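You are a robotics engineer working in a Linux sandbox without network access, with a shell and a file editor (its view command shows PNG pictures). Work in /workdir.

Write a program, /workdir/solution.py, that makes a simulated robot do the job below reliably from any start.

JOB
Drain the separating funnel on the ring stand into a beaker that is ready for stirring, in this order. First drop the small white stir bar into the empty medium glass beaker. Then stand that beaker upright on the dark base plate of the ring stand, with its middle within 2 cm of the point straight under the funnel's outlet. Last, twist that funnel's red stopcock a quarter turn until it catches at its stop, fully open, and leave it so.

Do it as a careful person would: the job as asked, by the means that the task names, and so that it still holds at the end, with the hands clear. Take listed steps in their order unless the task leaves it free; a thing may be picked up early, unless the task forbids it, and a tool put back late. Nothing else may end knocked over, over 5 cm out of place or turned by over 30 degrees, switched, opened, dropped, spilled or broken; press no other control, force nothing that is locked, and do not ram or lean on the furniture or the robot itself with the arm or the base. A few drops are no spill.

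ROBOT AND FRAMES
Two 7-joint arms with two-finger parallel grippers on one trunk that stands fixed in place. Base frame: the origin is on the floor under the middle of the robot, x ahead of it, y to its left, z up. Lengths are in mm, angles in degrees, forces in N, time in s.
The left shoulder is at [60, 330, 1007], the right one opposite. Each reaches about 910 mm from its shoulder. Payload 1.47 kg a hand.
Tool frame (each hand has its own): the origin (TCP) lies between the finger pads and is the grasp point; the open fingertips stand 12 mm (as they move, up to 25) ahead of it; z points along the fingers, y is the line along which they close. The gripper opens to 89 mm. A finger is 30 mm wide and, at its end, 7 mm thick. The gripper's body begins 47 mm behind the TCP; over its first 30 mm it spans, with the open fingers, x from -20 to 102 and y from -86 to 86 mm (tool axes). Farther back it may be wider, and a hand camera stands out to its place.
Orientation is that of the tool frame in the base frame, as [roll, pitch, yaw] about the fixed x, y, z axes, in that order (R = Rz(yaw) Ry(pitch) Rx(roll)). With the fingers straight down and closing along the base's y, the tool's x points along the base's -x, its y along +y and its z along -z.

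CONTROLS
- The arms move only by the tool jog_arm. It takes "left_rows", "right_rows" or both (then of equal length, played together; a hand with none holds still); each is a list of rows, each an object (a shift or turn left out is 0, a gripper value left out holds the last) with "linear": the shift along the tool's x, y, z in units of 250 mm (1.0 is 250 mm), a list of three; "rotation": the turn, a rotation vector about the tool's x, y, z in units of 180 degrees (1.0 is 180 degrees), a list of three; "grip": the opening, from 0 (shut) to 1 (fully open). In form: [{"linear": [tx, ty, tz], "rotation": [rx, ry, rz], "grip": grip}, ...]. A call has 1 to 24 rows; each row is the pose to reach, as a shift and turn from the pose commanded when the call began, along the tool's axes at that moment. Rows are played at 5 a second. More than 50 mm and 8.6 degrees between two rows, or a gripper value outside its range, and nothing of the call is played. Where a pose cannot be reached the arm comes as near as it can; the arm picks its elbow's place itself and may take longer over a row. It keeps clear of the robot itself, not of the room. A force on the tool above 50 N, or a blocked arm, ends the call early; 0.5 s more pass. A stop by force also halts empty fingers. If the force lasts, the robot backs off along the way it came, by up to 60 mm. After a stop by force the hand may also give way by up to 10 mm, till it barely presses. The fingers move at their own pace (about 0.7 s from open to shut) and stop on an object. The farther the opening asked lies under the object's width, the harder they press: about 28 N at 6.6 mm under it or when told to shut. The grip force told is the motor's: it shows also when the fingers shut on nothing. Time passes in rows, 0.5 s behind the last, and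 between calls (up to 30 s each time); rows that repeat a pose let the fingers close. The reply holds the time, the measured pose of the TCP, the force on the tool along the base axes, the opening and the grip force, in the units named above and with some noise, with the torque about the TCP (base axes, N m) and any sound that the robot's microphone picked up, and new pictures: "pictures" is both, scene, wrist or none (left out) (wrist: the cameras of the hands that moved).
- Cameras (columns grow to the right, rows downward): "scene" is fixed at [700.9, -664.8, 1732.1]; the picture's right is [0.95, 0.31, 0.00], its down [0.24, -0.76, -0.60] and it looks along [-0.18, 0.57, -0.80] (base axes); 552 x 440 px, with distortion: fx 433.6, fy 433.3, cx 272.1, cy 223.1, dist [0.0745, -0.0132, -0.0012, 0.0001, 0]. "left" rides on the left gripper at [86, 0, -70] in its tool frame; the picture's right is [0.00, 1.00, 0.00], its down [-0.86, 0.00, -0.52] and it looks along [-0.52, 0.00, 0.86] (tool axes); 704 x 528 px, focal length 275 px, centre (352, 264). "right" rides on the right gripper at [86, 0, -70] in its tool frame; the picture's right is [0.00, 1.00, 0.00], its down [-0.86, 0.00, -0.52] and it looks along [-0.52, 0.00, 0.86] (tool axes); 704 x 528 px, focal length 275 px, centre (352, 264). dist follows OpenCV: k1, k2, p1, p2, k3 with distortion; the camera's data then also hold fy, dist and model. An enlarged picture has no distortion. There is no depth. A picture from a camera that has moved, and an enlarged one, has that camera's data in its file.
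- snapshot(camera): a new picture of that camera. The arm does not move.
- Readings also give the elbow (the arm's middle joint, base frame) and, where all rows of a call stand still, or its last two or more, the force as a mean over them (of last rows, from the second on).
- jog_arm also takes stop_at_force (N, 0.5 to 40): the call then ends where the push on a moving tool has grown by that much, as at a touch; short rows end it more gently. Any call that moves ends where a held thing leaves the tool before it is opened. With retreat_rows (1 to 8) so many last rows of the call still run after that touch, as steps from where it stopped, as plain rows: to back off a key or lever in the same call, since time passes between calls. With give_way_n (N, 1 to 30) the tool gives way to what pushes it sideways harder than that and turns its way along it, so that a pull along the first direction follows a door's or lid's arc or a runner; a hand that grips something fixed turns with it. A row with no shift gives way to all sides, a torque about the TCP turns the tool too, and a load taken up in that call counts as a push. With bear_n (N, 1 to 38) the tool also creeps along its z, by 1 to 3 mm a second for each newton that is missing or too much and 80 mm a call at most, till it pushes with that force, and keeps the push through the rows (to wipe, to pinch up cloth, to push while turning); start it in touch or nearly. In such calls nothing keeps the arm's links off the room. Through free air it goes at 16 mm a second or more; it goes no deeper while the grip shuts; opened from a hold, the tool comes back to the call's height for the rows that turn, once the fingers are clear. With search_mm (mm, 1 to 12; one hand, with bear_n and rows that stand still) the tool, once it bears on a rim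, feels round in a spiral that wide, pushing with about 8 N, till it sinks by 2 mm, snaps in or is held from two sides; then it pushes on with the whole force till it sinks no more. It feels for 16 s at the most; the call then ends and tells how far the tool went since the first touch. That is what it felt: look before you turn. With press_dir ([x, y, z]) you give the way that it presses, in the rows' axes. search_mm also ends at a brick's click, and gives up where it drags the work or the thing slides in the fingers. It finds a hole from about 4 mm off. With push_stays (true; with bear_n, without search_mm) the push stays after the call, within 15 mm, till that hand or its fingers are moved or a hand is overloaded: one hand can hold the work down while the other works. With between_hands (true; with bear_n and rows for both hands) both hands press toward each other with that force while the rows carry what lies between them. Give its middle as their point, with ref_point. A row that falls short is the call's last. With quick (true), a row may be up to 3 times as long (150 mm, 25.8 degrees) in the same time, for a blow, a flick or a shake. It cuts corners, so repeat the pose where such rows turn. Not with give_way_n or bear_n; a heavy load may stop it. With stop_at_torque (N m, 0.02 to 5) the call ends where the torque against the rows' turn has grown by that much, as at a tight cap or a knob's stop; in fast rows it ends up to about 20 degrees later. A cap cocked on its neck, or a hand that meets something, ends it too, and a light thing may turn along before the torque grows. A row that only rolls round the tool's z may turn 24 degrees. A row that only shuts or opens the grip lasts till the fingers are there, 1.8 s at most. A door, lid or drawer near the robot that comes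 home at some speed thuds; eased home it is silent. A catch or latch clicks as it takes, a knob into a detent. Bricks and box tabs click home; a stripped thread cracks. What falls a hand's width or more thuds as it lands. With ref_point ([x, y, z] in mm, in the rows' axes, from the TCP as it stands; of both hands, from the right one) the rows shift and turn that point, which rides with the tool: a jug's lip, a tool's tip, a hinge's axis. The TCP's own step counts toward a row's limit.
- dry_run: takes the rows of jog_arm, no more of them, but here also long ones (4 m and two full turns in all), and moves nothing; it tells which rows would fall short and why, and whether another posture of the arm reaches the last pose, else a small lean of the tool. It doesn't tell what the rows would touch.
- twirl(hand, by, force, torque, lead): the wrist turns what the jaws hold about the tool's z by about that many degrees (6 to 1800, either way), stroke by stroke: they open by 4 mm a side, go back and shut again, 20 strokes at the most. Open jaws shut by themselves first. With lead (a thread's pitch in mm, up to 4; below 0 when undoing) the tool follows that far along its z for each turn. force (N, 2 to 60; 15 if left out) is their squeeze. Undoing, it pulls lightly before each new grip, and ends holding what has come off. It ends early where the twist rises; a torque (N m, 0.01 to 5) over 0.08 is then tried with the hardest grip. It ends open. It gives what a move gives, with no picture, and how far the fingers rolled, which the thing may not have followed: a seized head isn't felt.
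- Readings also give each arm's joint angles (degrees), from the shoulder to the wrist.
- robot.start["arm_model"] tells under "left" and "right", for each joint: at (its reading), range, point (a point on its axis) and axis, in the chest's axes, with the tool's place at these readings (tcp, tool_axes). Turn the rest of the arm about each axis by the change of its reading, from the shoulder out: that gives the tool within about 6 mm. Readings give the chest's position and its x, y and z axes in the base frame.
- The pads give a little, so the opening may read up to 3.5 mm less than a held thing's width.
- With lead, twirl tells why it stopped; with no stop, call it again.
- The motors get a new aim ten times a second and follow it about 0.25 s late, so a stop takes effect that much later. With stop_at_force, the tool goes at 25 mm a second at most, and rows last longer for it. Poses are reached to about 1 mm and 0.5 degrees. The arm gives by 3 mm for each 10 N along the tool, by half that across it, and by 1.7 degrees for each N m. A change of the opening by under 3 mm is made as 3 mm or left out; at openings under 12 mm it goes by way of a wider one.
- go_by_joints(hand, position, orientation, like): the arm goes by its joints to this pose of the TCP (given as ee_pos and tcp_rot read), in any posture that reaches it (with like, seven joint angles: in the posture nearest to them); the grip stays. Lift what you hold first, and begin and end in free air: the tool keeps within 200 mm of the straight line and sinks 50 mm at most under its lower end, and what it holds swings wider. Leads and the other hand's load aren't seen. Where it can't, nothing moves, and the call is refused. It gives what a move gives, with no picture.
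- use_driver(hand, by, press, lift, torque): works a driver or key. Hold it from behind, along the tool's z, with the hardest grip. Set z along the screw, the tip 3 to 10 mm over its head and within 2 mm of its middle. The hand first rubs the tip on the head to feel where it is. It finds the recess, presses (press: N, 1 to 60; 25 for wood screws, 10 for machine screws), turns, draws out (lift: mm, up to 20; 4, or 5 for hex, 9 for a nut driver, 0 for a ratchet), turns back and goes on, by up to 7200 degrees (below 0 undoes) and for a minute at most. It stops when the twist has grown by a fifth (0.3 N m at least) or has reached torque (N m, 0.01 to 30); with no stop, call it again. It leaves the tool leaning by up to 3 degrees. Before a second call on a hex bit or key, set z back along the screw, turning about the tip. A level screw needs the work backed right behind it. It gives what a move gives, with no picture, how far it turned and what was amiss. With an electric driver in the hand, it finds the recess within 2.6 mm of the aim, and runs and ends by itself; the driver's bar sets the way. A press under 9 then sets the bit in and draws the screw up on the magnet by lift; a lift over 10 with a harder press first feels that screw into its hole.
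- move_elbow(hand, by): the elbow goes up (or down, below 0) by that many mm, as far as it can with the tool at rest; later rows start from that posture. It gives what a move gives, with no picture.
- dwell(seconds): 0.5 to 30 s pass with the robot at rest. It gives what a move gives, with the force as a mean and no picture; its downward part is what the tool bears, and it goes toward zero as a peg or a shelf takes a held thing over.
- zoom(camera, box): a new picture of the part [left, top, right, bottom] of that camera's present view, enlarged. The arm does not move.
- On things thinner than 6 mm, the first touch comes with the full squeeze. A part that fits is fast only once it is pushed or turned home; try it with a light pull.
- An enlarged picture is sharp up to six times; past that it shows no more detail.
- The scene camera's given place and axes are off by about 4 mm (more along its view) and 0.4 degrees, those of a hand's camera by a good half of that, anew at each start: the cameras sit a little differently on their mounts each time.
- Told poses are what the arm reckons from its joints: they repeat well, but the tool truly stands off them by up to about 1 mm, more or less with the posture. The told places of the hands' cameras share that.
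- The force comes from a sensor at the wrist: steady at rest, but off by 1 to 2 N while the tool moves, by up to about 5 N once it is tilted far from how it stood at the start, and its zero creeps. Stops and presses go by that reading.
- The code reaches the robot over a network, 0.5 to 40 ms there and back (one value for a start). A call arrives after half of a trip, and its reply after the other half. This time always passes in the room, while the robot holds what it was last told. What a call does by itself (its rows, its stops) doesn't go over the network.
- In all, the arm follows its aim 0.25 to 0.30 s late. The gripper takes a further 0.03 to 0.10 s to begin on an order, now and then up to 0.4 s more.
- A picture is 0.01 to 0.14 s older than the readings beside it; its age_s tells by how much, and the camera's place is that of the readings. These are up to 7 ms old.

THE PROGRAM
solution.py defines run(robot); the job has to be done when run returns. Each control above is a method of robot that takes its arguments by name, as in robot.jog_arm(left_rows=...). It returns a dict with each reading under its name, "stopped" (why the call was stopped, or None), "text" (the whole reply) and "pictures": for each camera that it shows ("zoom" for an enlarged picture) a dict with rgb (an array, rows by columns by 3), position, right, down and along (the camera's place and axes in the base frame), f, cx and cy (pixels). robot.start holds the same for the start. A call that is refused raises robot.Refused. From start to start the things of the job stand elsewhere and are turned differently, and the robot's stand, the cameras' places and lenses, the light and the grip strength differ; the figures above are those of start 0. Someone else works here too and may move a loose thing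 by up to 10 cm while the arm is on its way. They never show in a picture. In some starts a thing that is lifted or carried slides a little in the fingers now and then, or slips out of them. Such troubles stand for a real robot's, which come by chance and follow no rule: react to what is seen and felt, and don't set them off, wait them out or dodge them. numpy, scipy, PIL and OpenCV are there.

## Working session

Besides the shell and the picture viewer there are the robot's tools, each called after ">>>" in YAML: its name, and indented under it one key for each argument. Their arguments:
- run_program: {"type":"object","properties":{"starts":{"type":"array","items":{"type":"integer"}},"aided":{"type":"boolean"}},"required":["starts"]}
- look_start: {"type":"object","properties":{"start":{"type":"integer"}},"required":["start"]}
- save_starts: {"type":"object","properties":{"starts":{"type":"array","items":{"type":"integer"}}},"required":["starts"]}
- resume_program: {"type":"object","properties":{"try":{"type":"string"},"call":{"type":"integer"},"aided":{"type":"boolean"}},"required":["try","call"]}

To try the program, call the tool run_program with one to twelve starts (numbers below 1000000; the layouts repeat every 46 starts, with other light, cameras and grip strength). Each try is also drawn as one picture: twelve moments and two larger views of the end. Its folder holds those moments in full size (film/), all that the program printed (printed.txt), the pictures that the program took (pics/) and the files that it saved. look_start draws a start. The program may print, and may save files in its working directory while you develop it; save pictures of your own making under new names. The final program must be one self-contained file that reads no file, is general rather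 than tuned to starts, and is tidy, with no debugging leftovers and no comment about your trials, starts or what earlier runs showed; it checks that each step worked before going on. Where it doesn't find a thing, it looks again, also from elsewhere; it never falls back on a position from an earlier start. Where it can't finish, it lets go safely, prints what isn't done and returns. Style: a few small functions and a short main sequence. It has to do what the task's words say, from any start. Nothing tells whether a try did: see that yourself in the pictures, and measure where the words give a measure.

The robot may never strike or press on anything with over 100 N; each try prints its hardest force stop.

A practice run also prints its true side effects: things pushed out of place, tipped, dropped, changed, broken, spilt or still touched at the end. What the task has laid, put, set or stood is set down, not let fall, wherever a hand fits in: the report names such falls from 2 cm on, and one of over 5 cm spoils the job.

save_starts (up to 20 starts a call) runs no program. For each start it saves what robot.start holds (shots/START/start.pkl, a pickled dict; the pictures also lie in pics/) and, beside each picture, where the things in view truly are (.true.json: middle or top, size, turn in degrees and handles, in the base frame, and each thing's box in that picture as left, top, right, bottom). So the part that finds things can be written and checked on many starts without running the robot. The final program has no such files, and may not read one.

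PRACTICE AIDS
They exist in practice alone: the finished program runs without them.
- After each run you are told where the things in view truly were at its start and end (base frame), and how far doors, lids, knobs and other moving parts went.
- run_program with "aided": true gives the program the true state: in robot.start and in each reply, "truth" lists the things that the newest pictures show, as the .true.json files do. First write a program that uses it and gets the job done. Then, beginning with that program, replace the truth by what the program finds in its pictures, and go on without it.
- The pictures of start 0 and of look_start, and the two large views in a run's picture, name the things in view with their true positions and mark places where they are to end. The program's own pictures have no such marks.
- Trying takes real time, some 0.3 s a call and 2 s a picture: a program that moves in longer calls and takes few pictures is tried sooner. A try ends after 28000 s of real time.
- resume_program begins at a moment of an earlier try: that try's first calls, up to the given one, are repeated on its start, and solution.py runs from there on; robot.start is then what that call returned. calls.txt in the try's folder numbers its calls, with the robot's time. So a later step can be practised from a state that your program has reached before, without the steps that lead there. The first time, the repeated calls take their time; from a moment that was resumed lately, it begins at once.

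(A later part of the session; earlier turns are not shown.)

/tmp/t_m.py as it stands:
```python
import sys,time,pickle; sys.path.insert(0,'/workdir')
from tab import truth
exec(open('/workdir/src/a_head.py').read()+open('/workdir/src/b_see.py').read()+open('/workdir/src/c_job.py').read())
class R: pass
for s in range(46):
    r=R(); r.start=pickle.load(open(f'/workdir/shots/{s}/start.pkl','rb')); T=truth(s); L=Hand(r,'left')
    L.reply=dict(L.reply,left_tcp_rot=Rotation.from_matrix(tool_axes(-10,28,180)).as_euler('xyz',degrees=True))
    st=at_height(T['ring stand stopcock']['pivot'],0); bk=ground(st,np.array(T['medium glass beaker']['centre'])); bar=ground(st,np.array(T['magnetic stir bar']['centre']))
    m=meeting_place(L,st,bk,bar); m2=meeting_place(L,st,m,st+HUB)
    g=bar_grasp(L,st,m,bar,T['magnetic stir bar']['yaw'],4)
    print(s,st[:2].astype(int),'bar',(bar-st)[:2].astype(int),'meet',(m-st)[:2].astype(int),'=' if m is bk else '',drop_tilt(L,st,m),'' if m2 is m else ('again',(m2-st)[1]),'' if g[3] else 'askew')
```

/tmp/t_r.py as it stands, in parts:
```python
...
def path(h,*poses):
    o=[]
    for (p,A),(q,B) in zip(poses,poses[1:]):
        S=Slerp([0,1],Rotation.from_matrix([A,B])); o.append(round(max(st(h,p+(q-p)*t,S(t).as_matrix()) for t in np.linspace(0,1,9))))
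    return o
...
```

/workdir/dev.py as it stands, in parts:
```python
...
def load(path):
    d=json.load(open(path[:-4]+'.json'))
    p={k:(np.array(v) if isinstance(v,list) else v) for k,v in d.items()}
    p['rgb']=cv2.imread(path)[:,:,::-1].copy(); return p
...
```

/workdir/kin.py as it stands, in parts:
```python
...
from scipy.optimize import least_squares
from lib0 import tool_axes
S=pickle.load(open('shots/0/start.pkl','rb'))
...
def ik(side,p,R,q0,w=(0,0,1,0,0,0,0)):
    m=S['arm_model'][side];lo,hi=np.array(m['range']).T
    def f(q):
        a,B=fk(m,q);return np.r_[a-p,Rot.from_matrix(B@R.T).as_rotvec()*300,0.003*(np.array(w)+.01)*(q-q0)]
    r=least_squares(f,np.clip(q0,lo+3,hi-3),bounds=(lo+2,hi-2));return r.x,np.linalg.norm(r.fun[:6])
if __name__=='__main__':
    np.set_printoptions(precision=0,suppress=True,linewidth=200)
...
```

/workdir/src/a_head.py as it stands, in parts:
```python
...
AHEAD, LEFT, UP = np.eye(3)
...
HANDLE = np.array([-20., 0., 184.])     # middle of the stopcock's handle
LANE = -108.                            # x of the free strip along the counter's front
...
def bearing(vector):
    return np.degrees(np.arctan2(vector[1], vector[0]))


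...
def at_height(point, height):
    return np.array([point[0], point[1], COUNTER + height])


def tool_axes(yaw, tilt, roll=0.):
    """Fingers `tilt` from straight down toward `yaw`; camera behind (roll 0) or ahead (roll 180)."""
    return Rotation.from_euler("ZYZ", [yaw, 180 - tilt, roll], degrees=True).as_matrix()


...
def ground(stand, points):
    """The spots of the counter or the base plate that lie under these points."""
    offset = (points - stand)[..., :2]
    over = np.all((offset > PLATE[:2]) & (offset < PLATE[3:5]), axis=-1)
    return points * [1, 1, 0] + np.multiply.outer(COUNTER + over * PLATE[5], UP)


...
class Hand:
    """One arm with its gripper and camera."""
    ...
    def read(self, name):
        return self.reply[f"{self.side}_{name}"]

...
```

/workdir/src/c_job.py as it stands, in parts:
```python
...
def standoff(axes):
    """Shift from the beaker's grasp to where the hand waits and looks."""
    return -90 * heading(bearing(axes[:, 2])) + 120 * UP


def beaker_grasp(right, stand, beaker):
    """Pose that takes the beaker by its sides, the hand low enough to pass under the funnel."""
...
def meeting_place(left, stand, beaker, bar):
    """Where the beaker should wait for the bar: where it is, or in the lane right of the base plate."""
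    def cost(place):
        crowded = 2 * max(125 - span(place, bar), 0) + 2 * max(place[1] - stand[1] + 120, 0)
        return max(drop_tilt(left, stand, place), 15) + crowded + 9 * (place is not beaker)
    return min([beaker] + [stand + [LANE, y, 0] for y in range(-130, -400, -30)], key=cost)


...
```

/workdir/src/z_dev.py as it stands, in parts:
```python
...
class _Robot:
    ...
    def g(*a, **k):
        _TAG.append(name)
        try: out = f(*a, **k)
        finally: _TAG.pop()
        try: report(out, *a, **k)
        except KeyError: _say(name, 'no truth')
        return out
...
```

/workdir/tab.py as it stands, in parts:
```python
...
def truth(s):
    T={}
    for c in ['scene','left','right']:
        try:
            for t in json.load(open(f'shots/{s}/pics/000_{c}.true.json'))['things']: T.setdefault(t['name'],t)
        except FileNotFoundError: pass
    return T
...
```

```bash
cd /workdir && cat > /tmp/post.py <<'EOF'
import glob,re,ast,sys,numpy as np
rows=[]
for r in sorted(glob.glob('/workdir/runs/'+sys.argv[1])):
    Q=[];st=None
    for l in open(r+'/log.txt'):
        m=re.match(r'  #(\d+) t=\S+ r p=(\[.*?\]) q=(\[.*?\])',l)
        if m: Q.append(ast.literal_eval(m[3]))
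        if l.startswith('TRI') and st is None: st=np.round(ast.literal_eval(l[4:l.index(']')+1])[:2],-1)+[20,0]
    Q=np.array(Q); rows.append((Q[0][2],f"{r[14:]} {st.astype(int)} first {Q[0]} j1max {Q[:,0].max()} j3 {Q[:,2].min()} j4 {Q[:,3].min()} j5 {Q[:,4].min()},{Q[:,4].max()} j6min {Q[:,5].min()} j7 {Q[:,6].min()},{Q[:,6].max()}"))
for _,r in sorted(rows): print(re.sub(' +',' ',r))
EOF
python3 /tmp/post.py '01[234]*'
```

```text
014_start82 [790 20] first [ 76 -33 -18 106 -42 91 -116] j1max 152 j3 -158 j4 23 j5 -42,55 j6min -20 j7 -174,22
012_start44 [690 20] first [ 71 -32 -15 106 -40 89 -118] j1max 112 j3 -85 j4 70 j5 -117,-16 j6min 29 j7 -162,48
013_start44 [690 20] first [ 71 -32 -15 106 -40 89 -118] j1max 170 j3 -112 j4 67 j5 -118,-17 j6min 30 j7 -138,145
013_start6 [790 20] first [ 71 -32 -15 106 -40 89 -118] j1max 175 j3 -115 j4 42 j5 -164,0 j6min 21 j7 -151,99
012_start37 [790 -30] first [ 67 -31 -13 107 -38 87 -119] j1max 127 j3 -102 j4 53 j5 -131,-5 j6min -1 j7 -152,142
013_start34 [690 20] first [ 65 -31 -12 107 -37 87 -120] j1max 97 j3 -64 j4 67 j5 -118,-17 j6min 56 j7 -139,48
013_start45 [690 20] first [ 65 -31 -12 106 -37 87 -120] j1max 84 j3 -63 j4 70 j5 -123,-18 j6min 5 j7 -165,138
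014_start34 [690 20] first [ 65 -31 -12 107 -37 87 -120] j1max 89 j3 -61 j4 68 j5 -121,-18 j6min 4 j7 -139,140
014_start48 [690 20] first [ 65 -31 -12 107 -37 87 -120] j1max 81 j3 -56 j4 70 j5 -123,-19 j6min 5 j7 -138,138
012_start1 [690 20] first [ 60 -31 -9 107 -35 86 -121] j1max 82 j3 -57 j4 70 j5 -123,-17 j6min 4 j7 -138,139
014_start87 [740 20] first [ 59 -31 -9 107 -35 85 -122] j1max 111 j3 -93 j4 51 j5 -124,-13 j6min 6 j7 -145,138
013_start40 [740 -30] first [ 48 -30 -2 108 -30 82 -125] j1max 84 j3 -77 j4 69 j5 -131,-5 j6min 8 j7 -157,142
014_start75 [740 70] first [ 48 -30 -2 107 -29 82 -126] j1max 81 j3 -61 j4 37 j5 -118,1 j6min 8 j7 -151,135
014_start85 [790 70] first [ 48 -30 -2 108 -30 82 -125] j1max 145 j3 -105 j4 20 j5 -116,15 j6min -6 j7 -161,135
014_start90 [690 20] first [ 48 -30 -2 108 -30 83 -125] j1max 74 j3 -52 j4 71 j5 -123,-11 j6min 7 j7 -175,139
012_start31 [740 20] first [ 46 -30 -1 108 -29 82 -126] j1max 166 j3 -165 j4 57 j5 -122,14 j6min -11 j7 -176,48
013_start31 [740 20] first [ 46 -30 -1 108 -28 82 -126] j1max 166 j3 -163 j4 57 j5 -121,73 j6min -29 j7 -176,47
014_start50 [740 70] first [ 44 -30 0 108 -28 81 -127] j1max 168 j3 -159 j4 24 j5 -116,52 j6min -10 j7 -162,44
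014_start54 [790 20] first [ 41 -30 2 108 -26 80 -128] j1max 75 j3 -61 j4 24 j5 -129,14 j6min 9 j7 -165,136
012_start26 [740 70] first [ 40 -30 3 108 -26 81 -128] j1max 80 j3 -58 j4 35 j5 -118,1 j6min 8 j7 -151,134
012_start13 [740 70] first [ 38 -30 4 108 -25 80 -129] j1max 128 j3 -98 j4 32 j5 -117,-1 j6min 3 j7 -150,135
014_start68 [790 20] first [ 38 -30 4 108 -25 80 -129] j1max 56 j3 -44 j4 -4 j5 -125,7 j6min 10 j7 -161,46
013_start11 [790 20] first [ 37 -31 5 108 -25 80 -129] j1max 154 j3 -161 j4 25 j5 -68,62 j6min -19 j7 -174,15
014_start63 [790 70] first [ 36 -30 5 108 -24 80 -130] j1max 157 j3 -153 j4 21 j5 -121,69 j6min -7 j7 -167,43
014_start73 [740 20] first [ 35 -30 5 108 -24 80 -130] j1max 114 j3 -85 j4 55 j5 -123,-4 j6min 4 j7 -153,140
013_start28 [740 20] first [ 33 -30 7 108 -23 79 -131] j1max 170 j3 -164 j4 59 j5 -122,73 j6min -30 j7 -176,47
```

```bash
cd /workdir && cat > /tmp/t_ik.py <<'EOF'
import sys,re,ast,pickle; sys.path.insert(0,'/workdir')
import os; os.chdir('/workdir')
from kin import *
from scipy.spatial.transform import Slerp
m=S['arm_model']['right']
AX=np.array(m['axis'])/np.linalg.norm(m['axis'],axis=1)[:,None]
def jac(q):
    R=np.eye(3);t=np.array([0,0,1007.]);P=[];A=[]
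    for a,p,d in zip(AX,m['point'],np.radians(np.subtract(q,m['at']))):
        P.append(R@p+t);A.append(R@a); J=Rot.from_rotvec(a*d).as_matrix(); t=t+R@(p-J@p);R=R@J
    p=R@m['tcp']+t; A=np.array(A)
    return p,R@np.array(m['tool_axes']).T,np.vstack([np.cross(A,p-np.array(P)).T/1000,A.T])
def go(q,p1,R1,W=np.ones(7),n=25,trace=None):
    p0,R0,_=jac(q); Sl=Slerp([0,1],Rot.from_matrix([R0,R1])); q=np.array(q,float)
    for s in np.linspace(0,1,n)[1:]:
        for _ in range(2):
            p,R,J=jac(q); e=np.r_[(p0+(p1-p0)*s-p)/1000,(Sl(s)*Rot.from_matrix(R).inv()).as_rotvec()]
            q+=np.degrees(W*(J.T@np.linalg.solve((J*W)@J.T+1e-5*np.eye(6),e)))
        if trace is not None: trace.append(q.copy())
    return q
if __name__=='__main__':
  for run in ('013_start6','013_start28','014_start48'):
    Q=[np.array(ast.literal_eval(x[1]),float) for l in open(f'runs/{run}/log.txt') if (x:=re.match(r'  #\d+ t=\S+ r p=\[.*?\] q=(\[.*?\])',l))]
    E=[]
    for a,b in zip(Q,Q[1:]):
        if abs(a-b).max()>8:
            q=go(a,*jac(b)[:2]); E.append(round(abs(q-b).max()))
    print(run,E)
EOF
python3 /tmp/t_ik.py; grep " r p=" runs/013_start28/log.txt | sed -E 's/F=.*//' | awk '{print $1,$4,$5,$6,$7,$8,$9,$10,$11,$12,$13}' | sed -n '1,16p'
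```

```text
013_start6 [3, 14, 1, 1, 0, 1, 1, 1, 1, 0, 0, 1, 1, 0, 0, 1, 0, 1, 1, 0, 9, 0, 1, 0, 18, 4, 0]
013_start28 [0, 1, 1, 0, 1, 2, 2, 0, 2, 1, 3, 1, 1, 15, 5, 4, 21, 9, 2, 1, 0, 1, 1, 3, 3, 1, 2, 4, 2, 0, 6, 0]
014_start48 [2, 2, 3, 1, 1, 1, 0, 1, 0, 0, 1, 2, 0, 3, 0, 1, 2, 2, 3, 3, 0, 2, 0, 1]
#2 p=[399.9, -149.2, 1259.8] q=[33, -30, 7, 108, -23, 79, -131]
#7 p=[603.6, 18.6, 1245.1] q=[34, 19, 8, 59, -26, 76, -138]
#11 p=[602.6, 19.3, 1084.2] q=[40, 10, 5, 118, -121, 56, -43]
#15 p=[603.2, 17.9, 1083.8] q=[36, 10, 9, 118, -122, 57, 47]
#19 p=[510.4, 17.9, 1083.6] q=[41, -1, 14, 131, -114, 64, 46]
#20 p=[510.2, -401.4, 1119.0] q=[42, -41, -36, 134, -52, 51, -131]
#21 p=[570.9, -240.9, 1119.8] q=[60, 2, -49, 93, -3, 77, -153]
#25 p=[511.0, -240.7, 1119.4] q=[64, -15, -43, 105, -17, 78, -141]
#26 p=[510.1, -400.6, 1120.6] q=[44, -42, -37, 134, -54, 53, -130]
#32 p=[647.5, -127.8, 1091.5] q=[53, 1, -32, 116, -62, 24, -105]
#36 p=[683.2, -129.5, 1043.7] q=[49, 11, -33, 112, -64, 14, -100]
#40 p=[734.4, -144.2, 1090.8] q=[44, 17, -31, 100, -43, 19, -119]
#44 p=[769.2, -148.3, 1043.3] q=[40, 26, -30, 96, -41, 14, -117]
#48 p=[823.5, -155.7, 971.0] q=[32, 41, -27, 85, -38, 8, -117]
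#49 p=[823.4, -155.8, 971.1] q=[32, 41, -27, 85, -38, 8, -117]
#50 p=[822.7, -155.4, 996.8] q=[31, 38, -24, 84, -37, 11, -120]
```

```bash
cd /workdir && cat > /tmp/t_ik2.py <<'EOF'
import sys; sys.path.insert(0,'/tmp')
from t_ik import *
_S=S
exec(open('/tmp/t_m.py').read().split('for s in range')[0])
def poses(s,VIEW=([-150,0,120],45),rep=1):
    r=R(); r.start=pickle.load(open(f'/workdir/shots/{s}/start.pkl','rb')); T=truth(s); L=Hand(r,'left'); H=Hand(r,'right')
    st=at_height(T['ring stand stopcock']['pivot'],0); bk=ground(st,np.array(T['medium glass beaker']['centre'])); bar=ground(st,np.array(T['magnetic stir bar']['centre']))
    h=st+HANDLE; hv=[(h+VIEW[0],tool_axes(0,VIEW[1])),(h+[-110,0,0],tool_axes(0,90)),(h+[-110,0,0],tool_axes(0,90,90))]
    P=list(hv)
    def app(p,A):
        x,y,z=P[-1][0]; f=st[0]-230
        if x>f+10: P.append((np.array([f,y,max(z,980)]),P[-1][1]))
        P.append((np.array([f,*p[1:]]),A)); P.append((p,A))
    park=lambda:app(st+[-230,-420,220],tool_axes(-20,40)); survey=lambda:app(st+[-170,-260,220],tool_axes(-15,10))
    def carry(b,g):
        p,A=beaker_grasp(H,st,b); P.extend([(p+standoff(A),A),(p,A),(p+26*UP,A)]); hold=A.T@(b-p)
        for w in [(st[0]+LANE,b[1]),(st[0]+LANE,g[1]),g]:
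            f=at_height(w,26); A=tool_axes(bearing(f-H.shoulder)-20,55); P.append((f-A@hold,A))
        P.append((P[-1][0]-26*UP+standoff(A),A))
    park(); survey(); park(); m=meeting_place(L,st,bk,bar)
    if m is not bk: carry(bk,m); park()
    for _ in range(rep): survey(); park()
    carry(m,st); P+=hv+[(h-[22,0,0],tool_axes(0,90,90)),(h-[22,0,0],tool_axes(0,90,180)),(h-[112,0,0],tool_axes(0,90,180))]
    return P
def sim(q0,P):
    tr=[]; q=np.array(q0,float)
    for p,A in P: q=go(q,p,A,n=12,trace=tr)
    return np.array(tr)
if __name__=='__main__':
  PP=[poses(s,rep=int(sys.argv[1])) for s in (0,2,6,11,17,22,28,30,31,37,39,42,44)]
  for like in eval(sys.argv[2]):
    q0,e=ik('right',np.array([400,-150,1260.]),tool_axes(-10,35),np.array(like,float),w=(0,0,30,0,0,0,0))
    T=np.vstack([sim(q0,P) for P in PP]); print(q0.round(),'elbow',fk(m,q0,True)[2][3].round(),'\n   min',T.min(0).round(),'max',T.max(0).round(),'|j2|',abs(T[:,1]).min().round(),'|j6|',abs(T[:,5]).min().round())
EOF
(python3 /tmp/t_ik2.py 1 "[[40,-30,2,108,-26,80,-128],[10,-30,25,108,-10,80,-140],[100,-40,-35,106,-50,95,-110]]" & python3 /tmp/t_ik2.py 1 "[[-80,40,145,106,-50,95,-110],[-65,50,130,106,-55,105,-100],[-50,60,115,106,-60,115,-90]]"; wait) 2>&1 | tr -s ' '
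```

```text
[-51. 50. 147. 102. -69. 120. -99.] elbow [ 206. -464. 1229.] 
 min [ -92. 33. 71. 66. -200. 60. -126.] max [ -0. 124. 145. 161. -58. 119. 74.] |j2| 33.0 |j6| 60.0
[-51. 50. 147. 102. -69. 120. -99.] elbow [ 206. -464. 1229.] 
 min [ -92. 33. 71. 66. -200. 60. -126.] max [ -0. 124. 145. 161. -58. 119. 74.] |j2| 33.0 |j6| 60.0
[-51. 50. 147. 102. -69. 120. -99.] elbow [ 206. -464. 1229.] 
 min [ -92. 33. 71. 66. -200. 60. -126.] max [ -0. 124. 145. 161. -58. 119. 74.] |j2| 33.0 |j6| 60.0
[ 41. -30. 2. 108. -27. 81. -128.] elbow [ -19. -396. 1286.] 
 min [ 14. -67. -166. 64. -158. -2. -169.] max [184. 47. 18. 158. 19. 87. 142.] |j2| 0.0 |j6| 0.0
[ 0. -36. 25. 109. -5. 75. -145.] elbow [ -75. -309. 1272.] 
 min [-171. -806. -137. -68. -375. -349. -184.] max [3831. 103. 5168. 2626. 605. 409. 1912.] |j2| 0.0 |j6| 0.0
[129. -50. -33. 102. -69. 120. -99.] elbow [ 206. -464. 1229.] 
 min [ 88. -124. -109. 66. -200. 60. -126.] max [180. -33. -35. 161. -58. 119. 74.] |j2| 33.0 |j6| 60.0
```

```bash
cd /workdir && cat mk.sh && wc -l src/*.py && cat src/a_head.py
```

```text
#!/bin/sh
cd /workdir
if [ "$1" = final ]; then cat src/a_head.py src/b_see.py src/c_job.py > solution.py; else cat src/a_head.py src/b_see.py src/c_job.py src/z_dev.py $1 > solution.py; fi
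python3 -m py_compile solution.py && wc -l solution.py
  245 src/a_head.py
   80 src/b_aided.py
  265 src/b_see.py
  304 src/c_job.py
   21 src/x_cock.py
   77 src/z_dev.py
  992 total
"""Drain a separating funnel into a beaker with a stir bar in it.

The right hand brings the beaker within the left hand's reach, the left hand lowers the stir
bar into it, and the right hand stands it under the funnel and opens the stopcock.
Lengths are in mm and angles in degrees. `stand` is the point of the counter under the funnel's
outlet; the places of the beaker and the bar are the points of the surface under their middles.
"""
from itertools import product

import cv2
import numpy as np
from scipy.linalg import null_space
from scipy.ndimage import median_filter
from scipy.spatial.transform import Rotation

AHEAD, LEFT, UP = np.eye(3)
COUNTER = 900.                          # height of the worktop
BEAKER_RADIUS, BEAKER_HEIGHT = 33.3, 93.
BAR_LENGTH, BAR_RADIUS = 30., 3.9
HANDLE_LENGTH = 34.
FULL_OPENING = 89.
CAMERA = np.array([86., 0., -70.])      # a hand's camera in its tool frame
HOVER = 45.                             # from where the left hand looks at the bar to its grasp
CARRY = 26.                             # lift that clears the base plate and passes under the outlet

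# The work place, measured from `stand`. Boxes are low corner, high corner and rounding.
HANDLE = np.array([-20., 0., 184.])     # middle of the stopcock's handle
LANE = -108.                            # x of the free strip along the counter's front
HUB = np.array([LANE, 140., 0.])        # spot in that strip where the left hand has room to turn
EDGE = np.array([-200, -900, 0, -150, 900, 6, 0], float)    # raised front edge of the counter
PLATE = np.array([-80, -70, 0, 140, 70, 12, 0], float)
CLOTH = np.array([-113, 208, 0, 135, 455, 2, 0], float)
UPRIGHTS = np.array([
    [0, 0, 134, 0, 0, 184, 5],          # stem
    [-10, 0, 184, 10, 0, 225, 22],      # stopcock and cone
    [0, 0, 275, 0, 0, 345, 47],         # bulb
    [0, 0, 265, 115, 0, 265, 15],       # ring
    [115, 0, 0, 115, 0, 500, 8],        # rod
    [90, -300, 0, 90, -300, 130, 52],   # dispenser bottle
    [90, -300, 130, 90, -300, 280, 28],  # its head
    [-10, -300, 200, 90, -300, 200, 20],  # its spout
], float)

# Balls (centre in the tool frame, radius) that cover a gripper's body, camera and wrist.
HAND_BALLS = np.array([
    [0, 26, -72, 28], [0, -26, -72, 28], [0, 14, -115, 36], [0, -14, -115, 36], [-36, 0, -107, 30],
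    [88, 0, -72, 20], [55, 0, -100, 12], [0, 0, -160, 41], [0, 0, -205, 45], [0, 0, -250, 46],
], float)


class GiveUp(Exception):
    """A step cannot be finished."""


# ---------------------------------------------------------------- geometry

def heading(yaw):
    return np.cos(np.radians(yaw)) * AHEAD + np.sin(np.radians(yaw)) * LEFT


def bearing(vector):
    return np.degrees(np.arctan2(vector[1], vector[0]))


def unit(vector):
    return vector / np.linalg.norm(vector)


def span(a, b):
    """Distance seen from above."""
    return np.linalg.norm((a - b)[..., :2], axis=-1)


def at_height(point, height):
    return np.array([point[0], point[1], COUNTER + height])


def tool_axes(yaw, tilt, roll=0.):
    """Fingers `tilt` from straight down toward `yaw`; camera behind (roll 0) or ahead (roll 180)."""
    return Rotation.from_euler("ZYZ", [yaw, 180 - tilt, roll], degrees=True).as_matrix()


def angle_between(axes, other):
    return np.degrees(np.arccos(np.clip((np.sum(axes * other) - 1) / 2, -1, 1)))


def finger_reach(opening):
    """How far the fingertips stand ahead of the TCP."""
    return np.interp(opening, [22, 45, 71, 89], [25.2, 23.8, 18.8, 13.5])


def hand_balls(opening):
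    """Balls that cover the whole hand at this opening; the fingers' corners have no radius."""
    tip, half = finger_reach(opening), opening / 2
    corners = [[x, side * y, tip - back, 0] for side in (1, -1) for x in range(-15, 16, 5)
               for y, back in ((half, 0), (half + 7, 0), (half + 9, 12), (half + 13, 35))]
    knuckles = [[0, side * (half / 2 + 42), tip - 75, 20] for side in (1, -1)]
    return np.vstack([corners, knuckles, HAND_BALLS])


def placed(boxes, origin):
    return np.reshape(boxes, (-1, 7)) + np.r_[origin, origin, 0]


def clearance(positions, axes, balls, boxes):
    """Least gap between each of the hand's balls and the boxes, over all the positions."""
    centres = (np.reshape(positions, (-1, 1, 3)) + balls[:, :3] @ axes.T)[:, :, None]
    outside = np.maximum(boxes[:, :3] - centres, centres - boxes[:, 3:6])
    gaps = np.linalg.norm(np.maximum(outside, 0), axis=3) - boxes[:, 6]
    return gaps.min(axis=(0, 2)) - balls[:, 3]


def ground(stand, points):
    """The spots of the counter or the base plate that lie under these points."""
    offset = (points - stand)[..., :2]
    over = np.all((offset > PLATE[:2]) & (offset < PLATE[3:5]), axis=-1)
    return points * [1, 1, 0] + np.multiply.outer(COUNTER + over * PLATE[5], UP)


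def grid(first, second, step):
    """Offsets `step` apart that fill the rectangle with these two half sides."""
    sides = []
    for half in (first, second):
        length = np.linalg.norm(half)
        count = round(length / step)
        sides.append(np.outer(np.arange(-count, count + 1), half * step / length))
    return sides[0][:, None] + sides[1][None]


# ---------------------------------------------------------------- the arms

class Hand:
    """One arm with its gripper and camera."""

    STRETCH = 638.      # shoulder to wrist, a little short of straight

    def __init__(self, robot, side):
        self.robot, self.side, self.reply = robot, side, robot.start
        self.shoulder = np.add(robot.start["chest position"], robot.start["arm_model"][side]["point"][0])
        self.mount = np.zeros(6)    # shift and turn (radians) of the camera from its told place, in its own axes

    def read(self, name):
        return self.reply[f"{self.side}_{name}"]

    @property
    def position(self):
        return np.array(self.read("ee_pos"))

    @property
    def axes(self):
        return Rotation.from_euler("xyz", self.read("tcp_rot"), degrees=True).as_matrix()

    @property
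    def opening(self):
        return self.read("gripper_width")

    @property
    def holding(self):
        return self.opening > 3 and self.read("finger_force") > 8

    def reaches(self, position, axes):
        to_flange = position - 247 * axes[:, 2] - self.shoulder
        along = to_flange @ axes[:, 2]
        across = np.linalg.norm(to_flange - along * axes[:, 2])
        return np.hypot(along, across - 76) <= self.STRETCH

    def play(self, rows, **options):
        """Play rows; tell whether they ran to their end."""
        self.reply = self.robot.jog_arm(**{f"{self.side}_rows": rows}, **options)
        return not self.reply["stopped"]

    def move(self, position, axes=None, step=40., opening=None, **options):
        """Go straight to a pose, `step` mm a row at most; tell whether nothing stopped it."""
        axes = self.axes if axes is None else axes
        grip = {} if opening is None else {"grip": opening / FULL_OPENING}
        for _ in range(4):
            shift = self.axes.T @ (position - self.position)
            turn = Rotation.from_matrix(self.axes.T @ axes).as_rotvec(degrees=True)
            count = int(max(np.linalg.norm(shift) / step, np.linalg.norm(turn) / 8)) + 2
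            parts = np.minimum((np.arange(count)[:24] + .5) / (count - 1), 1)
            rows = [{"linear": (part * shift / 250).tolist(), "rotation": (part * turn / 180).tolist(), **grip}
                    for part in parts]
            free = self.play(rows, **options)
            if count <= 24 or not free:
                return free
        return False

    def follow(self, poses, step):
        """Carry what is held through these poses; tell whether it got there."""
        return all(self.holding and self.move(*pose, step=step) for pose in poses)

    def touch(self, shift, step=1.4):
        """Creep along `shift` until something is touched."""
        self.move(self.position + shift, step=step, stop_at_force=3)

    def roll(self, angles, torque):
        """Turn about the fingers through these angles; tell whether the torque ended it."""
        rows = [{"rotation": [0, 0, float(angle) / 180]} for angle in angles]
        return not self.play(rows, stop_at_torque=torque) and "torque" in self.reply["stopped"]

    def grip(self, opening):
        self.play([{"grip": opening / FULL_OPENING}])
        return self.opening

    def settle(self):
        self.reply = self.robot.dwell(seconds=.5)

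    def corrected(self, view):
        """The picture with its camera's data set right for how the camera sits on its mount."""
        frame = np.array([view["right"], view["down"], view["along"]])
        right, down, along = Rotation.from_rotvec(self.mount[3:] @ frame).apply(frame)
        return dict(view, position=view["position"] + self.mount[:3] @ frame, right=right, down=down, along=along)

    def look(self):
        self.settle()
        return self.corrected(self.robot.snapshot(camera=self.side)["pictures"][self.side])

    def zoom(self, view, point, radius):
        """Enlarge the part of `view` that shows `radius` mm round a point."""
        height, width = view["rgb"].shape[:2]
        distance = max((point - view["position"]) @ view["along"], 1)
        half = np.array([width / height, 1]) * np.clip(view["f"] * radius / distance, height / 12, height / 2)
        middle = np.clip(project(view, point), half, (width, height) - half)
        box = np.r_[middle - half, middle + half].round().astype(int).tolist()
        return self.corrected(self.robot.zoom(camera=self.side, box=box)["pictures"]["zoom"])


def approach(hand, stand, position, axes):
    """Go to a pose round the things on the counter: straight back, along its front, and straight in."""
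    front = stand[0] - 230
    x, y, z = hand.position
    if x > front + 10:
        hand.move(np.array([front, y, max(z, COUNTER + 80)]))
    hand.move(np.array([front, *position[1:]]), axes, opening=22 if hand.side == "left" else FULL_OPENING)
    if position[0] > front + 10:
        hand.move(position)


def park(hand, stand):
    """Take a hand out of the other one's way."""
    if hand.side == "left":
        approach(hand, stand, stand + [-230, 300, 220], tool_axes(0, 10, 180))
    else:
        approach(hand, stand, stand + [-230, -420, 220], tool_axes(-20, 40))
```

```bash
cd /workdir && cat src/b_see.py
```

```text
# ---------------------------------------------------------------- pictures

def project(view, points):
    """Pixels (column, row) of points in the base frame."""
    offset = points - view["position"]
    depth = np.maximum(offset @ view["along"], 1)
    return np.stack([view["cx"] + view["f"] * (offset @ view["right"]) / depth,
                     view["cy"] + view["f"] * (offset @ view["down"]) / depth], axis=-1)


def sample(image, pixels):
    """Values of an image at a 2-D array of pixels; zero outside it."""
    return cv2.remap(image, (pixels - .5).astype(np.float32), None, cv2.INTER_LINEAR)


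def places_round(stand, middle, reach, step):
    """A grid of places, within `reach` (in x, in y) of the middle."""
    return ground(stand, middle + grid(reach[0] * AHEAD, reach[1] * LEFT, step))


def best_places(places, scores, apart):
    """The best few places that lie this far apart."""
    for _ in range(6):
        best = places.reshape(-1, 3)[scores.argmax()]
        yield best
        scores = np.where(span(places, best) < apart, -1, scores)


# ---------------------------------------------------------------- finding the stopcock

def red_patches(rgb):
    """Outlines of the patches of pure red, the largest first."""
    red, green, blue = cv2.GaussianBlur(rgb, None, .7).astype(float).transpose(2, 0, 1)
    mask = (red - green > .33 * red + 8) & (green - blue < .35 * (red - green))
    outlines = cv2.findContours(mask.astype(np.uint8), cv2.RETR_EXTERNAL, cv2.CHAIN_APPROX_NONE)[0]
    return sorted(outlines, key=cv2.contourArea, reverse=True)


def spot_handle(hand, near, view=None):
    """Enlarged view of the red handle, where it appears, and how far it is turned; None if it isn't there."""
    view = hand.zoom(view or hand.look(), near, 40)
    step, half = .25, 40
    patches = red_patches(sample(view["rgb"], project(view, near + grid(half * UP, half * LEFT, step))))
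    if not patches:
        return None
    middle, sides, angle = cv2.minAreaRect(patches[0])
    if not (.75 < max(sides) * step / HANDLE_LENGTH < 1.3 and 2.2 < max(sides) / (min(sides) + 1) < 9):
        return None
    turned = (angle + 90 * (sides[1] > sides[0]) + 45) % 180 - 45
    return view, near + (np.array(middle) * step - half) @ [LEFT, UP], turned


def triangulate(hand, sightings):
    """The point seen in these views. Also learns how the hand's camera sits on its mount."""
    spreads = np.r_[1e4, 1e4, 1, 1.5, 1.5, 2.5, [np.radians(.17)] * 3]
    rows, values = list(np.diag(1 / spreads)), list(np.r_[0, 0, COUNTER + HANDLE[2], -hand.mount] / spreads)
    for view, point, _ in sightings:
        frame, ray = np.array([view["right"], view["down"], view["along"]]), point - view["position"]
        for normal in null_space(ray[None]).T / .6:
            rows.append(np.r_[normal, -frame @ normal, -frame @ np.cross(ray, normal)])
            values.append(normal @ point)
    solution = np.linalg.lstsq(np.array(rows), np.array(values), rcond=None)[0]
    hand.mount = hand.mount + solution[3:]
    return solution[:3]


def measure_handle(right, near):
    """Middle of the handle, from three views that end in front of it; None if one of them misses it."""
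    sightings = []
    for height, tilt, roll in ((160, 35, 0), (0, 90, 0), (0, 90, 90)):
        right.move(near + [-110, 0, height], tool_axes(0, tilt, roll), opening=FULL_OPENING)
        sightings.append(spot_handle(right, near))
        if sightings[-1] is None:
            return None
    return triangulate(right, sightings)


def find_stand(right):
    """Search for a red handle at the stopcock's height, and measure the stand's place from it."""
    for x, y in ((400, -150), (380, 0), (420, -320), (330, -100)):
        right.move(np.array([x, y, COUNTER + 360]), tool_axes(-10, 35), opening=FULL_OPENING)
        view = right.look()
        guesses = []
        for patch in red_patches(view["rgb"])[:20]:
            column, row = (patch.mean(axis=(0, 1)) + .5 - [view["cx"], view["cy"]]) / view["f"]
            ray = view["along"] + column * view["right"] + row * view["down"]
            if ray[2] < 0:
                guesses.append(view["position"] + ray * (COUNTER + HANDLE[2] - view["position"][2]) / ray[2])
        for guess in guesses:
            if guess[0] > x + 120 and right.reaches(guess, tool_axes(0, 90)) and spot_handle(right, guess, view):
                handle = measure_handle(right, guess)
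                if handle is not None:
                    return at_height(handle - HANDLE, 0)
                break
    raise GiveUp("the funnel's stopcock was not found")


# ---------------------------------------------------------------- finding the beaker

def edge_field(view, blur):
    """Direction of the edge at each pixel, as a vector at twice its angle, of length 0 to 1."""
    image = cv2.GaussianBlur(np.log(view["rgb"].astype(np.float32) + 15), None, .7 * blur)
    dx, dy = cv2.Sobel(image, -1, 1, 0), cv2.Sobel(image, -1, 0, 1)
    tensor = np.dstack([part.sum(axis=2) for part in (dx * dx - dy * dy, 2 * dx * dy, dx * dx + dy * dy)])
    tensor = cv2.GaussianBlur(tensor, None, blur)
    return tensor[..., :2] / (tensor[..., 2:] + np.median(tensor[..., 2]) + 1e-6)


def outline_fit(view, field, curves):
    """How well the edges in a picture run along each of these curves, from -1 to 1."""
    pixels = project(view, curves)
    way = np.diff(pixels, axis=1)
    angle = 2 * np.arctan2(way[..., 0], -way[..., 1])
    edges = sample(field, (pixels[:, 1:] + pixels[:, :-1]) / 2)
    return (edges[..., 0] * np.cos(angle) + edges[..., 1] * np.sin(angle)).mean(axis=1)


def beaker_fit(view, places):
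    """How well a picture shows the rim, the bottom and the two sides of a beaker at each place."""
    feet = places.reshape(-1, 1, 3)
    field = edge_field(view, max(.6 * view["f"] / np.linalg.norm(feet.mean(axis=0) - view["position"]), 1))
    circle = np.array([heading(angle) for angle in range(0, 361, 6)])
    rim = outline_fit(view, field, feet + (BEAKER_RADIUS + 2.3) * circle + BEAKER_HEIGHT * UP)
    bottom = outline_fit(view, field, feet + BEAKER_RADIUS * circle + UP)
    distance = np.maximum(span(view["position"], feet), BEAKER_RADIUS)[..., None]
    toward, cosine = (view["position"] - feet) * [1, 1, 0] / distance, BEAKER_RADIUS / distance
    axis = feet + BEAKER_RADIUS * cosine * toward + np.outer(np.linspace(5, BEAKER_HEIGHT - 5, 15), UP)
    aside = BEAKER_RADIUS * np.sqrt(1 - cosine ** 2) * np.cross(UP, toward)
    sides = (outline_fit(view, field, axis + aside) + outline_fit(view, field, axis - aside)) / 2
    return np.cbrt(np.prod(np.maximum([rim, bottom, sides], .02), axis=0)).reshape(places.shape[:2])


def spot_beaker(hand, stand, near, reach=(130, 130)):
    """The beaker's place, if the hand's camera sees it near there."""
    view = hand.look()
    places = places_round(stand, near, reach, 2.5)
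    for guess in best_places(places, beaker_fit(view, places), 40):
        closer = places_round(stand, guess, (16, 16), 1)
        scores = beaker_fit(hand.zoom(view, guess + BEAKER_HEIGHT / 2 * UP, 85), closer)
        best = closer.reshape(-1, 3)[scores.argmax()]
        if scores.max() > np.interp(span(best, near), [8, 20], [.27, .44]):     # less will do where it is expected
            return best
    return None


def find_beaker(right, stand):
    """Search the counter for the beaker."""
    for y in (-260, -120, -400, 20, -190, -520):
        approach(right, stand, stand + [-170, y, 220], tool_axes(-15, 10))
        beaker = spot_beaker(right, stand, stand + [10, y, 0], (145, 240))
        if beaker is not None:
            return beaker
    raise GiveUp("the beaker was not found")


def see_beaker(right, stand, near):
    beaker = spot_beaker(right, stand, near)
    return find_beaker(right, stand) if beaker is None else beaker


# ---------------------------------------------------------------- finding the stir bar

def capsule_parts(yaw):
    """Filters that sum a vector field inward through each end and each side of the bar's outline."""
    offsets = grid(19 * AHEAD, 19 * LEFT, 1)
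    along, across = offsets @ heading(yaw), offsets @ heading(yaw + 90)
    straight = BAR_LENGTH / 2 - BAR_RADIUS
    inward = np.multiply.outer(np.clip(along, -straight, straight), heading(yaw)) - offsets
    radius = np.linalg.norm(inward, axis=2) + 1e-6
    outline, ends = np.exp(-((radius - BAR_RADIUS) / .8) ** 2), abs(along) > straight + 2
    for part in (ends & (along > 0), ends & (along < 0), ~ends & (across > 0), ~ends & (across < 0)):
        yield np.moveaxis(inward, 2, 0)[:2] / radius * outline * part / np.sum(outline * part)


def top_view(view, places):
    """Logarithms of the red, green and blue at these places, which lie 1 mm apart."""
    colours = sample(view["rgb"], project(view, places + BAR_RADIUS * UP))
    return cv2.GaussianBlur(np.log(colours.astype(np.float32) + 15), None, .7).transpose(2, 0, 1)


def bar_likeness(view, places):
    """How much each place looks like a capsule, brighter and paler than its ground."""
    red, green, blue = top_view(view, places)
    slopes = np.array([np.gradient(blue / .05), np.gradient((blue - (red + green) / 2) / .022)])
    rising = sum(slope / np.hypot(np.hypot(*slope), 1) for slope in slopes)
    scores = []
    for yaw in range(0, 180, 10):
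        fits = [cv2.filter2D(rising[0], -1, x) + cv2.filter2D(rising[1], -1, y) for x, y in capsule_parts(yaw)]
        scores.append(np.min(fits, axis=0) + np.mean(fits, axis=0))
    return np.max(scores, axis=0)


def bar_outline(ray, yaw):
    """The outline of a bar seen along a ray, in eight arcs, from its middle."""
    side = unit(np.cross(ray, heading(yaw)))
    end, straight = unit(np.cross(side, ray)), (BAR_LENGTH / 2 - BAR_RADIUS) * heading(yaw)
    angles = np.radians(np.linspace(0, 80, 5))[:, None]
    for aside in (BAR_RADIUS * side, -BAR_RADIUS * side):
        cap = straight + BAR_RADIUS * np.cos(angles) * end + np.sin(angles) * aside
        flank = np.linspace(.15, 1, 6)[:, None] * straight + aside
        yield from (cap, -cap, flank, -flank)


def bar_fit(view, near):
    """How well an enlarged picture shows the bar's outline near there; and the best place and yaw."""
    places = near + grid(7 * AHEAD, 7 * LEFT, .5).reshape(-1, 3)
    ray, centres = near - view["position"], places[:, None] + BAR_RADIUS * UP
    field = edge_field(view, max(.25 * view["f"] / np.linalg.norm(ray), 1))
    fits = np.array([[outline_fit(view, field, centres + arc) for arc in bar_outline(ray, yaw)]
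                     for yaw in range(0, 180, 3)])
    scores = np.exp(np.log(np.maximum(fits, .1)).mean(axis=1))
    turn, best = np.unravel_index(scores.argmax(), scores.shape)
    return scores.max(), places[best], 3. * turn


def spot_bar(left, stand, beaker, near, reach=(130, 130)):
    """The bar's place and yaw, if the left camera sees it near there."""
    view = left.look()
    places = places_round(stand, near, reach, 1)
    hidden = (project(view, places)[..., 1] > 340) | (places[..., 0] < stand[0] + EDGE[3])
    if span(view["position"], beaker) > BEAKER_RADIUS:      # from aside, the beaker's white label looks like a bar
        at_label = places + (view["position"] - places) * 26 / (view["position"][2] - COUNTER)
        hidden |= span(at_label, beaker) < BEAKER_RADIUS + 10
    for guess in best_places(places, np.where(hidden, -1, bar_likeness(view, places)), 20):
        score, *found = bar_fit(left.zoom(view, guess, 45), guess)
        if score > .68:
            return found
    return None


def over_beaker(left, beaker, tilt):
    """Pose that has the left camera straight over the beaker."""
    axes = tool_axes(bearing(beaker - left.shoulder), max(tilt, 20), 180)
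    return beaker + 270 * UP - axes @ CAMERA, axes


def bar_inside(view, beaker):
    """Whether a picture from above shows a bright spot of the bar's thickness on the beaker's bottom.

    The bar may lie there, lean on the wall or stand on its end.
    """
    places = beaker + grid(45 * AHEAD, 45 * LEFT, 1)
    blue = top_view(view, places)[2]
    spots = cv2.erode(blue - median_filter(blue, 19), np.ones((4, 4)))
    return spots[span(places, beaker) < BEAKER_RADIUS - 2].max() > .33


def find_bar(left, stand, beaker):
    """Search the counter for the bar, and the beaker too if the left hand gets over it."""
    searches = [((stand + [-170, y, 230], tool_axes(-10, tilt, 180)), stand + [45, y, 0], (195, 300))
                for y, tilt in ((170, 35), (-40, 35), (170, 50), (380, 35), (-230, 35), (60, 15))]
    tilt = drop_tilt(left, stand, beaker)
    if tilt < 90:
        searches.insert(1, (over_beaker(left, beaker, tilt), beaker, (130, 130)))
    for pose, near, reach in searches:
        approach(left, stand, *pose)
        found = spot_bar(left, stand, beaker, near, reach)
        if found:
            return found
    if tilt < 90:
        approach(left, stand, *over_beaker(left, beaker, tilt))
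        if bar_inside(left.look(), beaker):
            return beaker, 0.
    raise GiveUp("the stir bar was not found")
```

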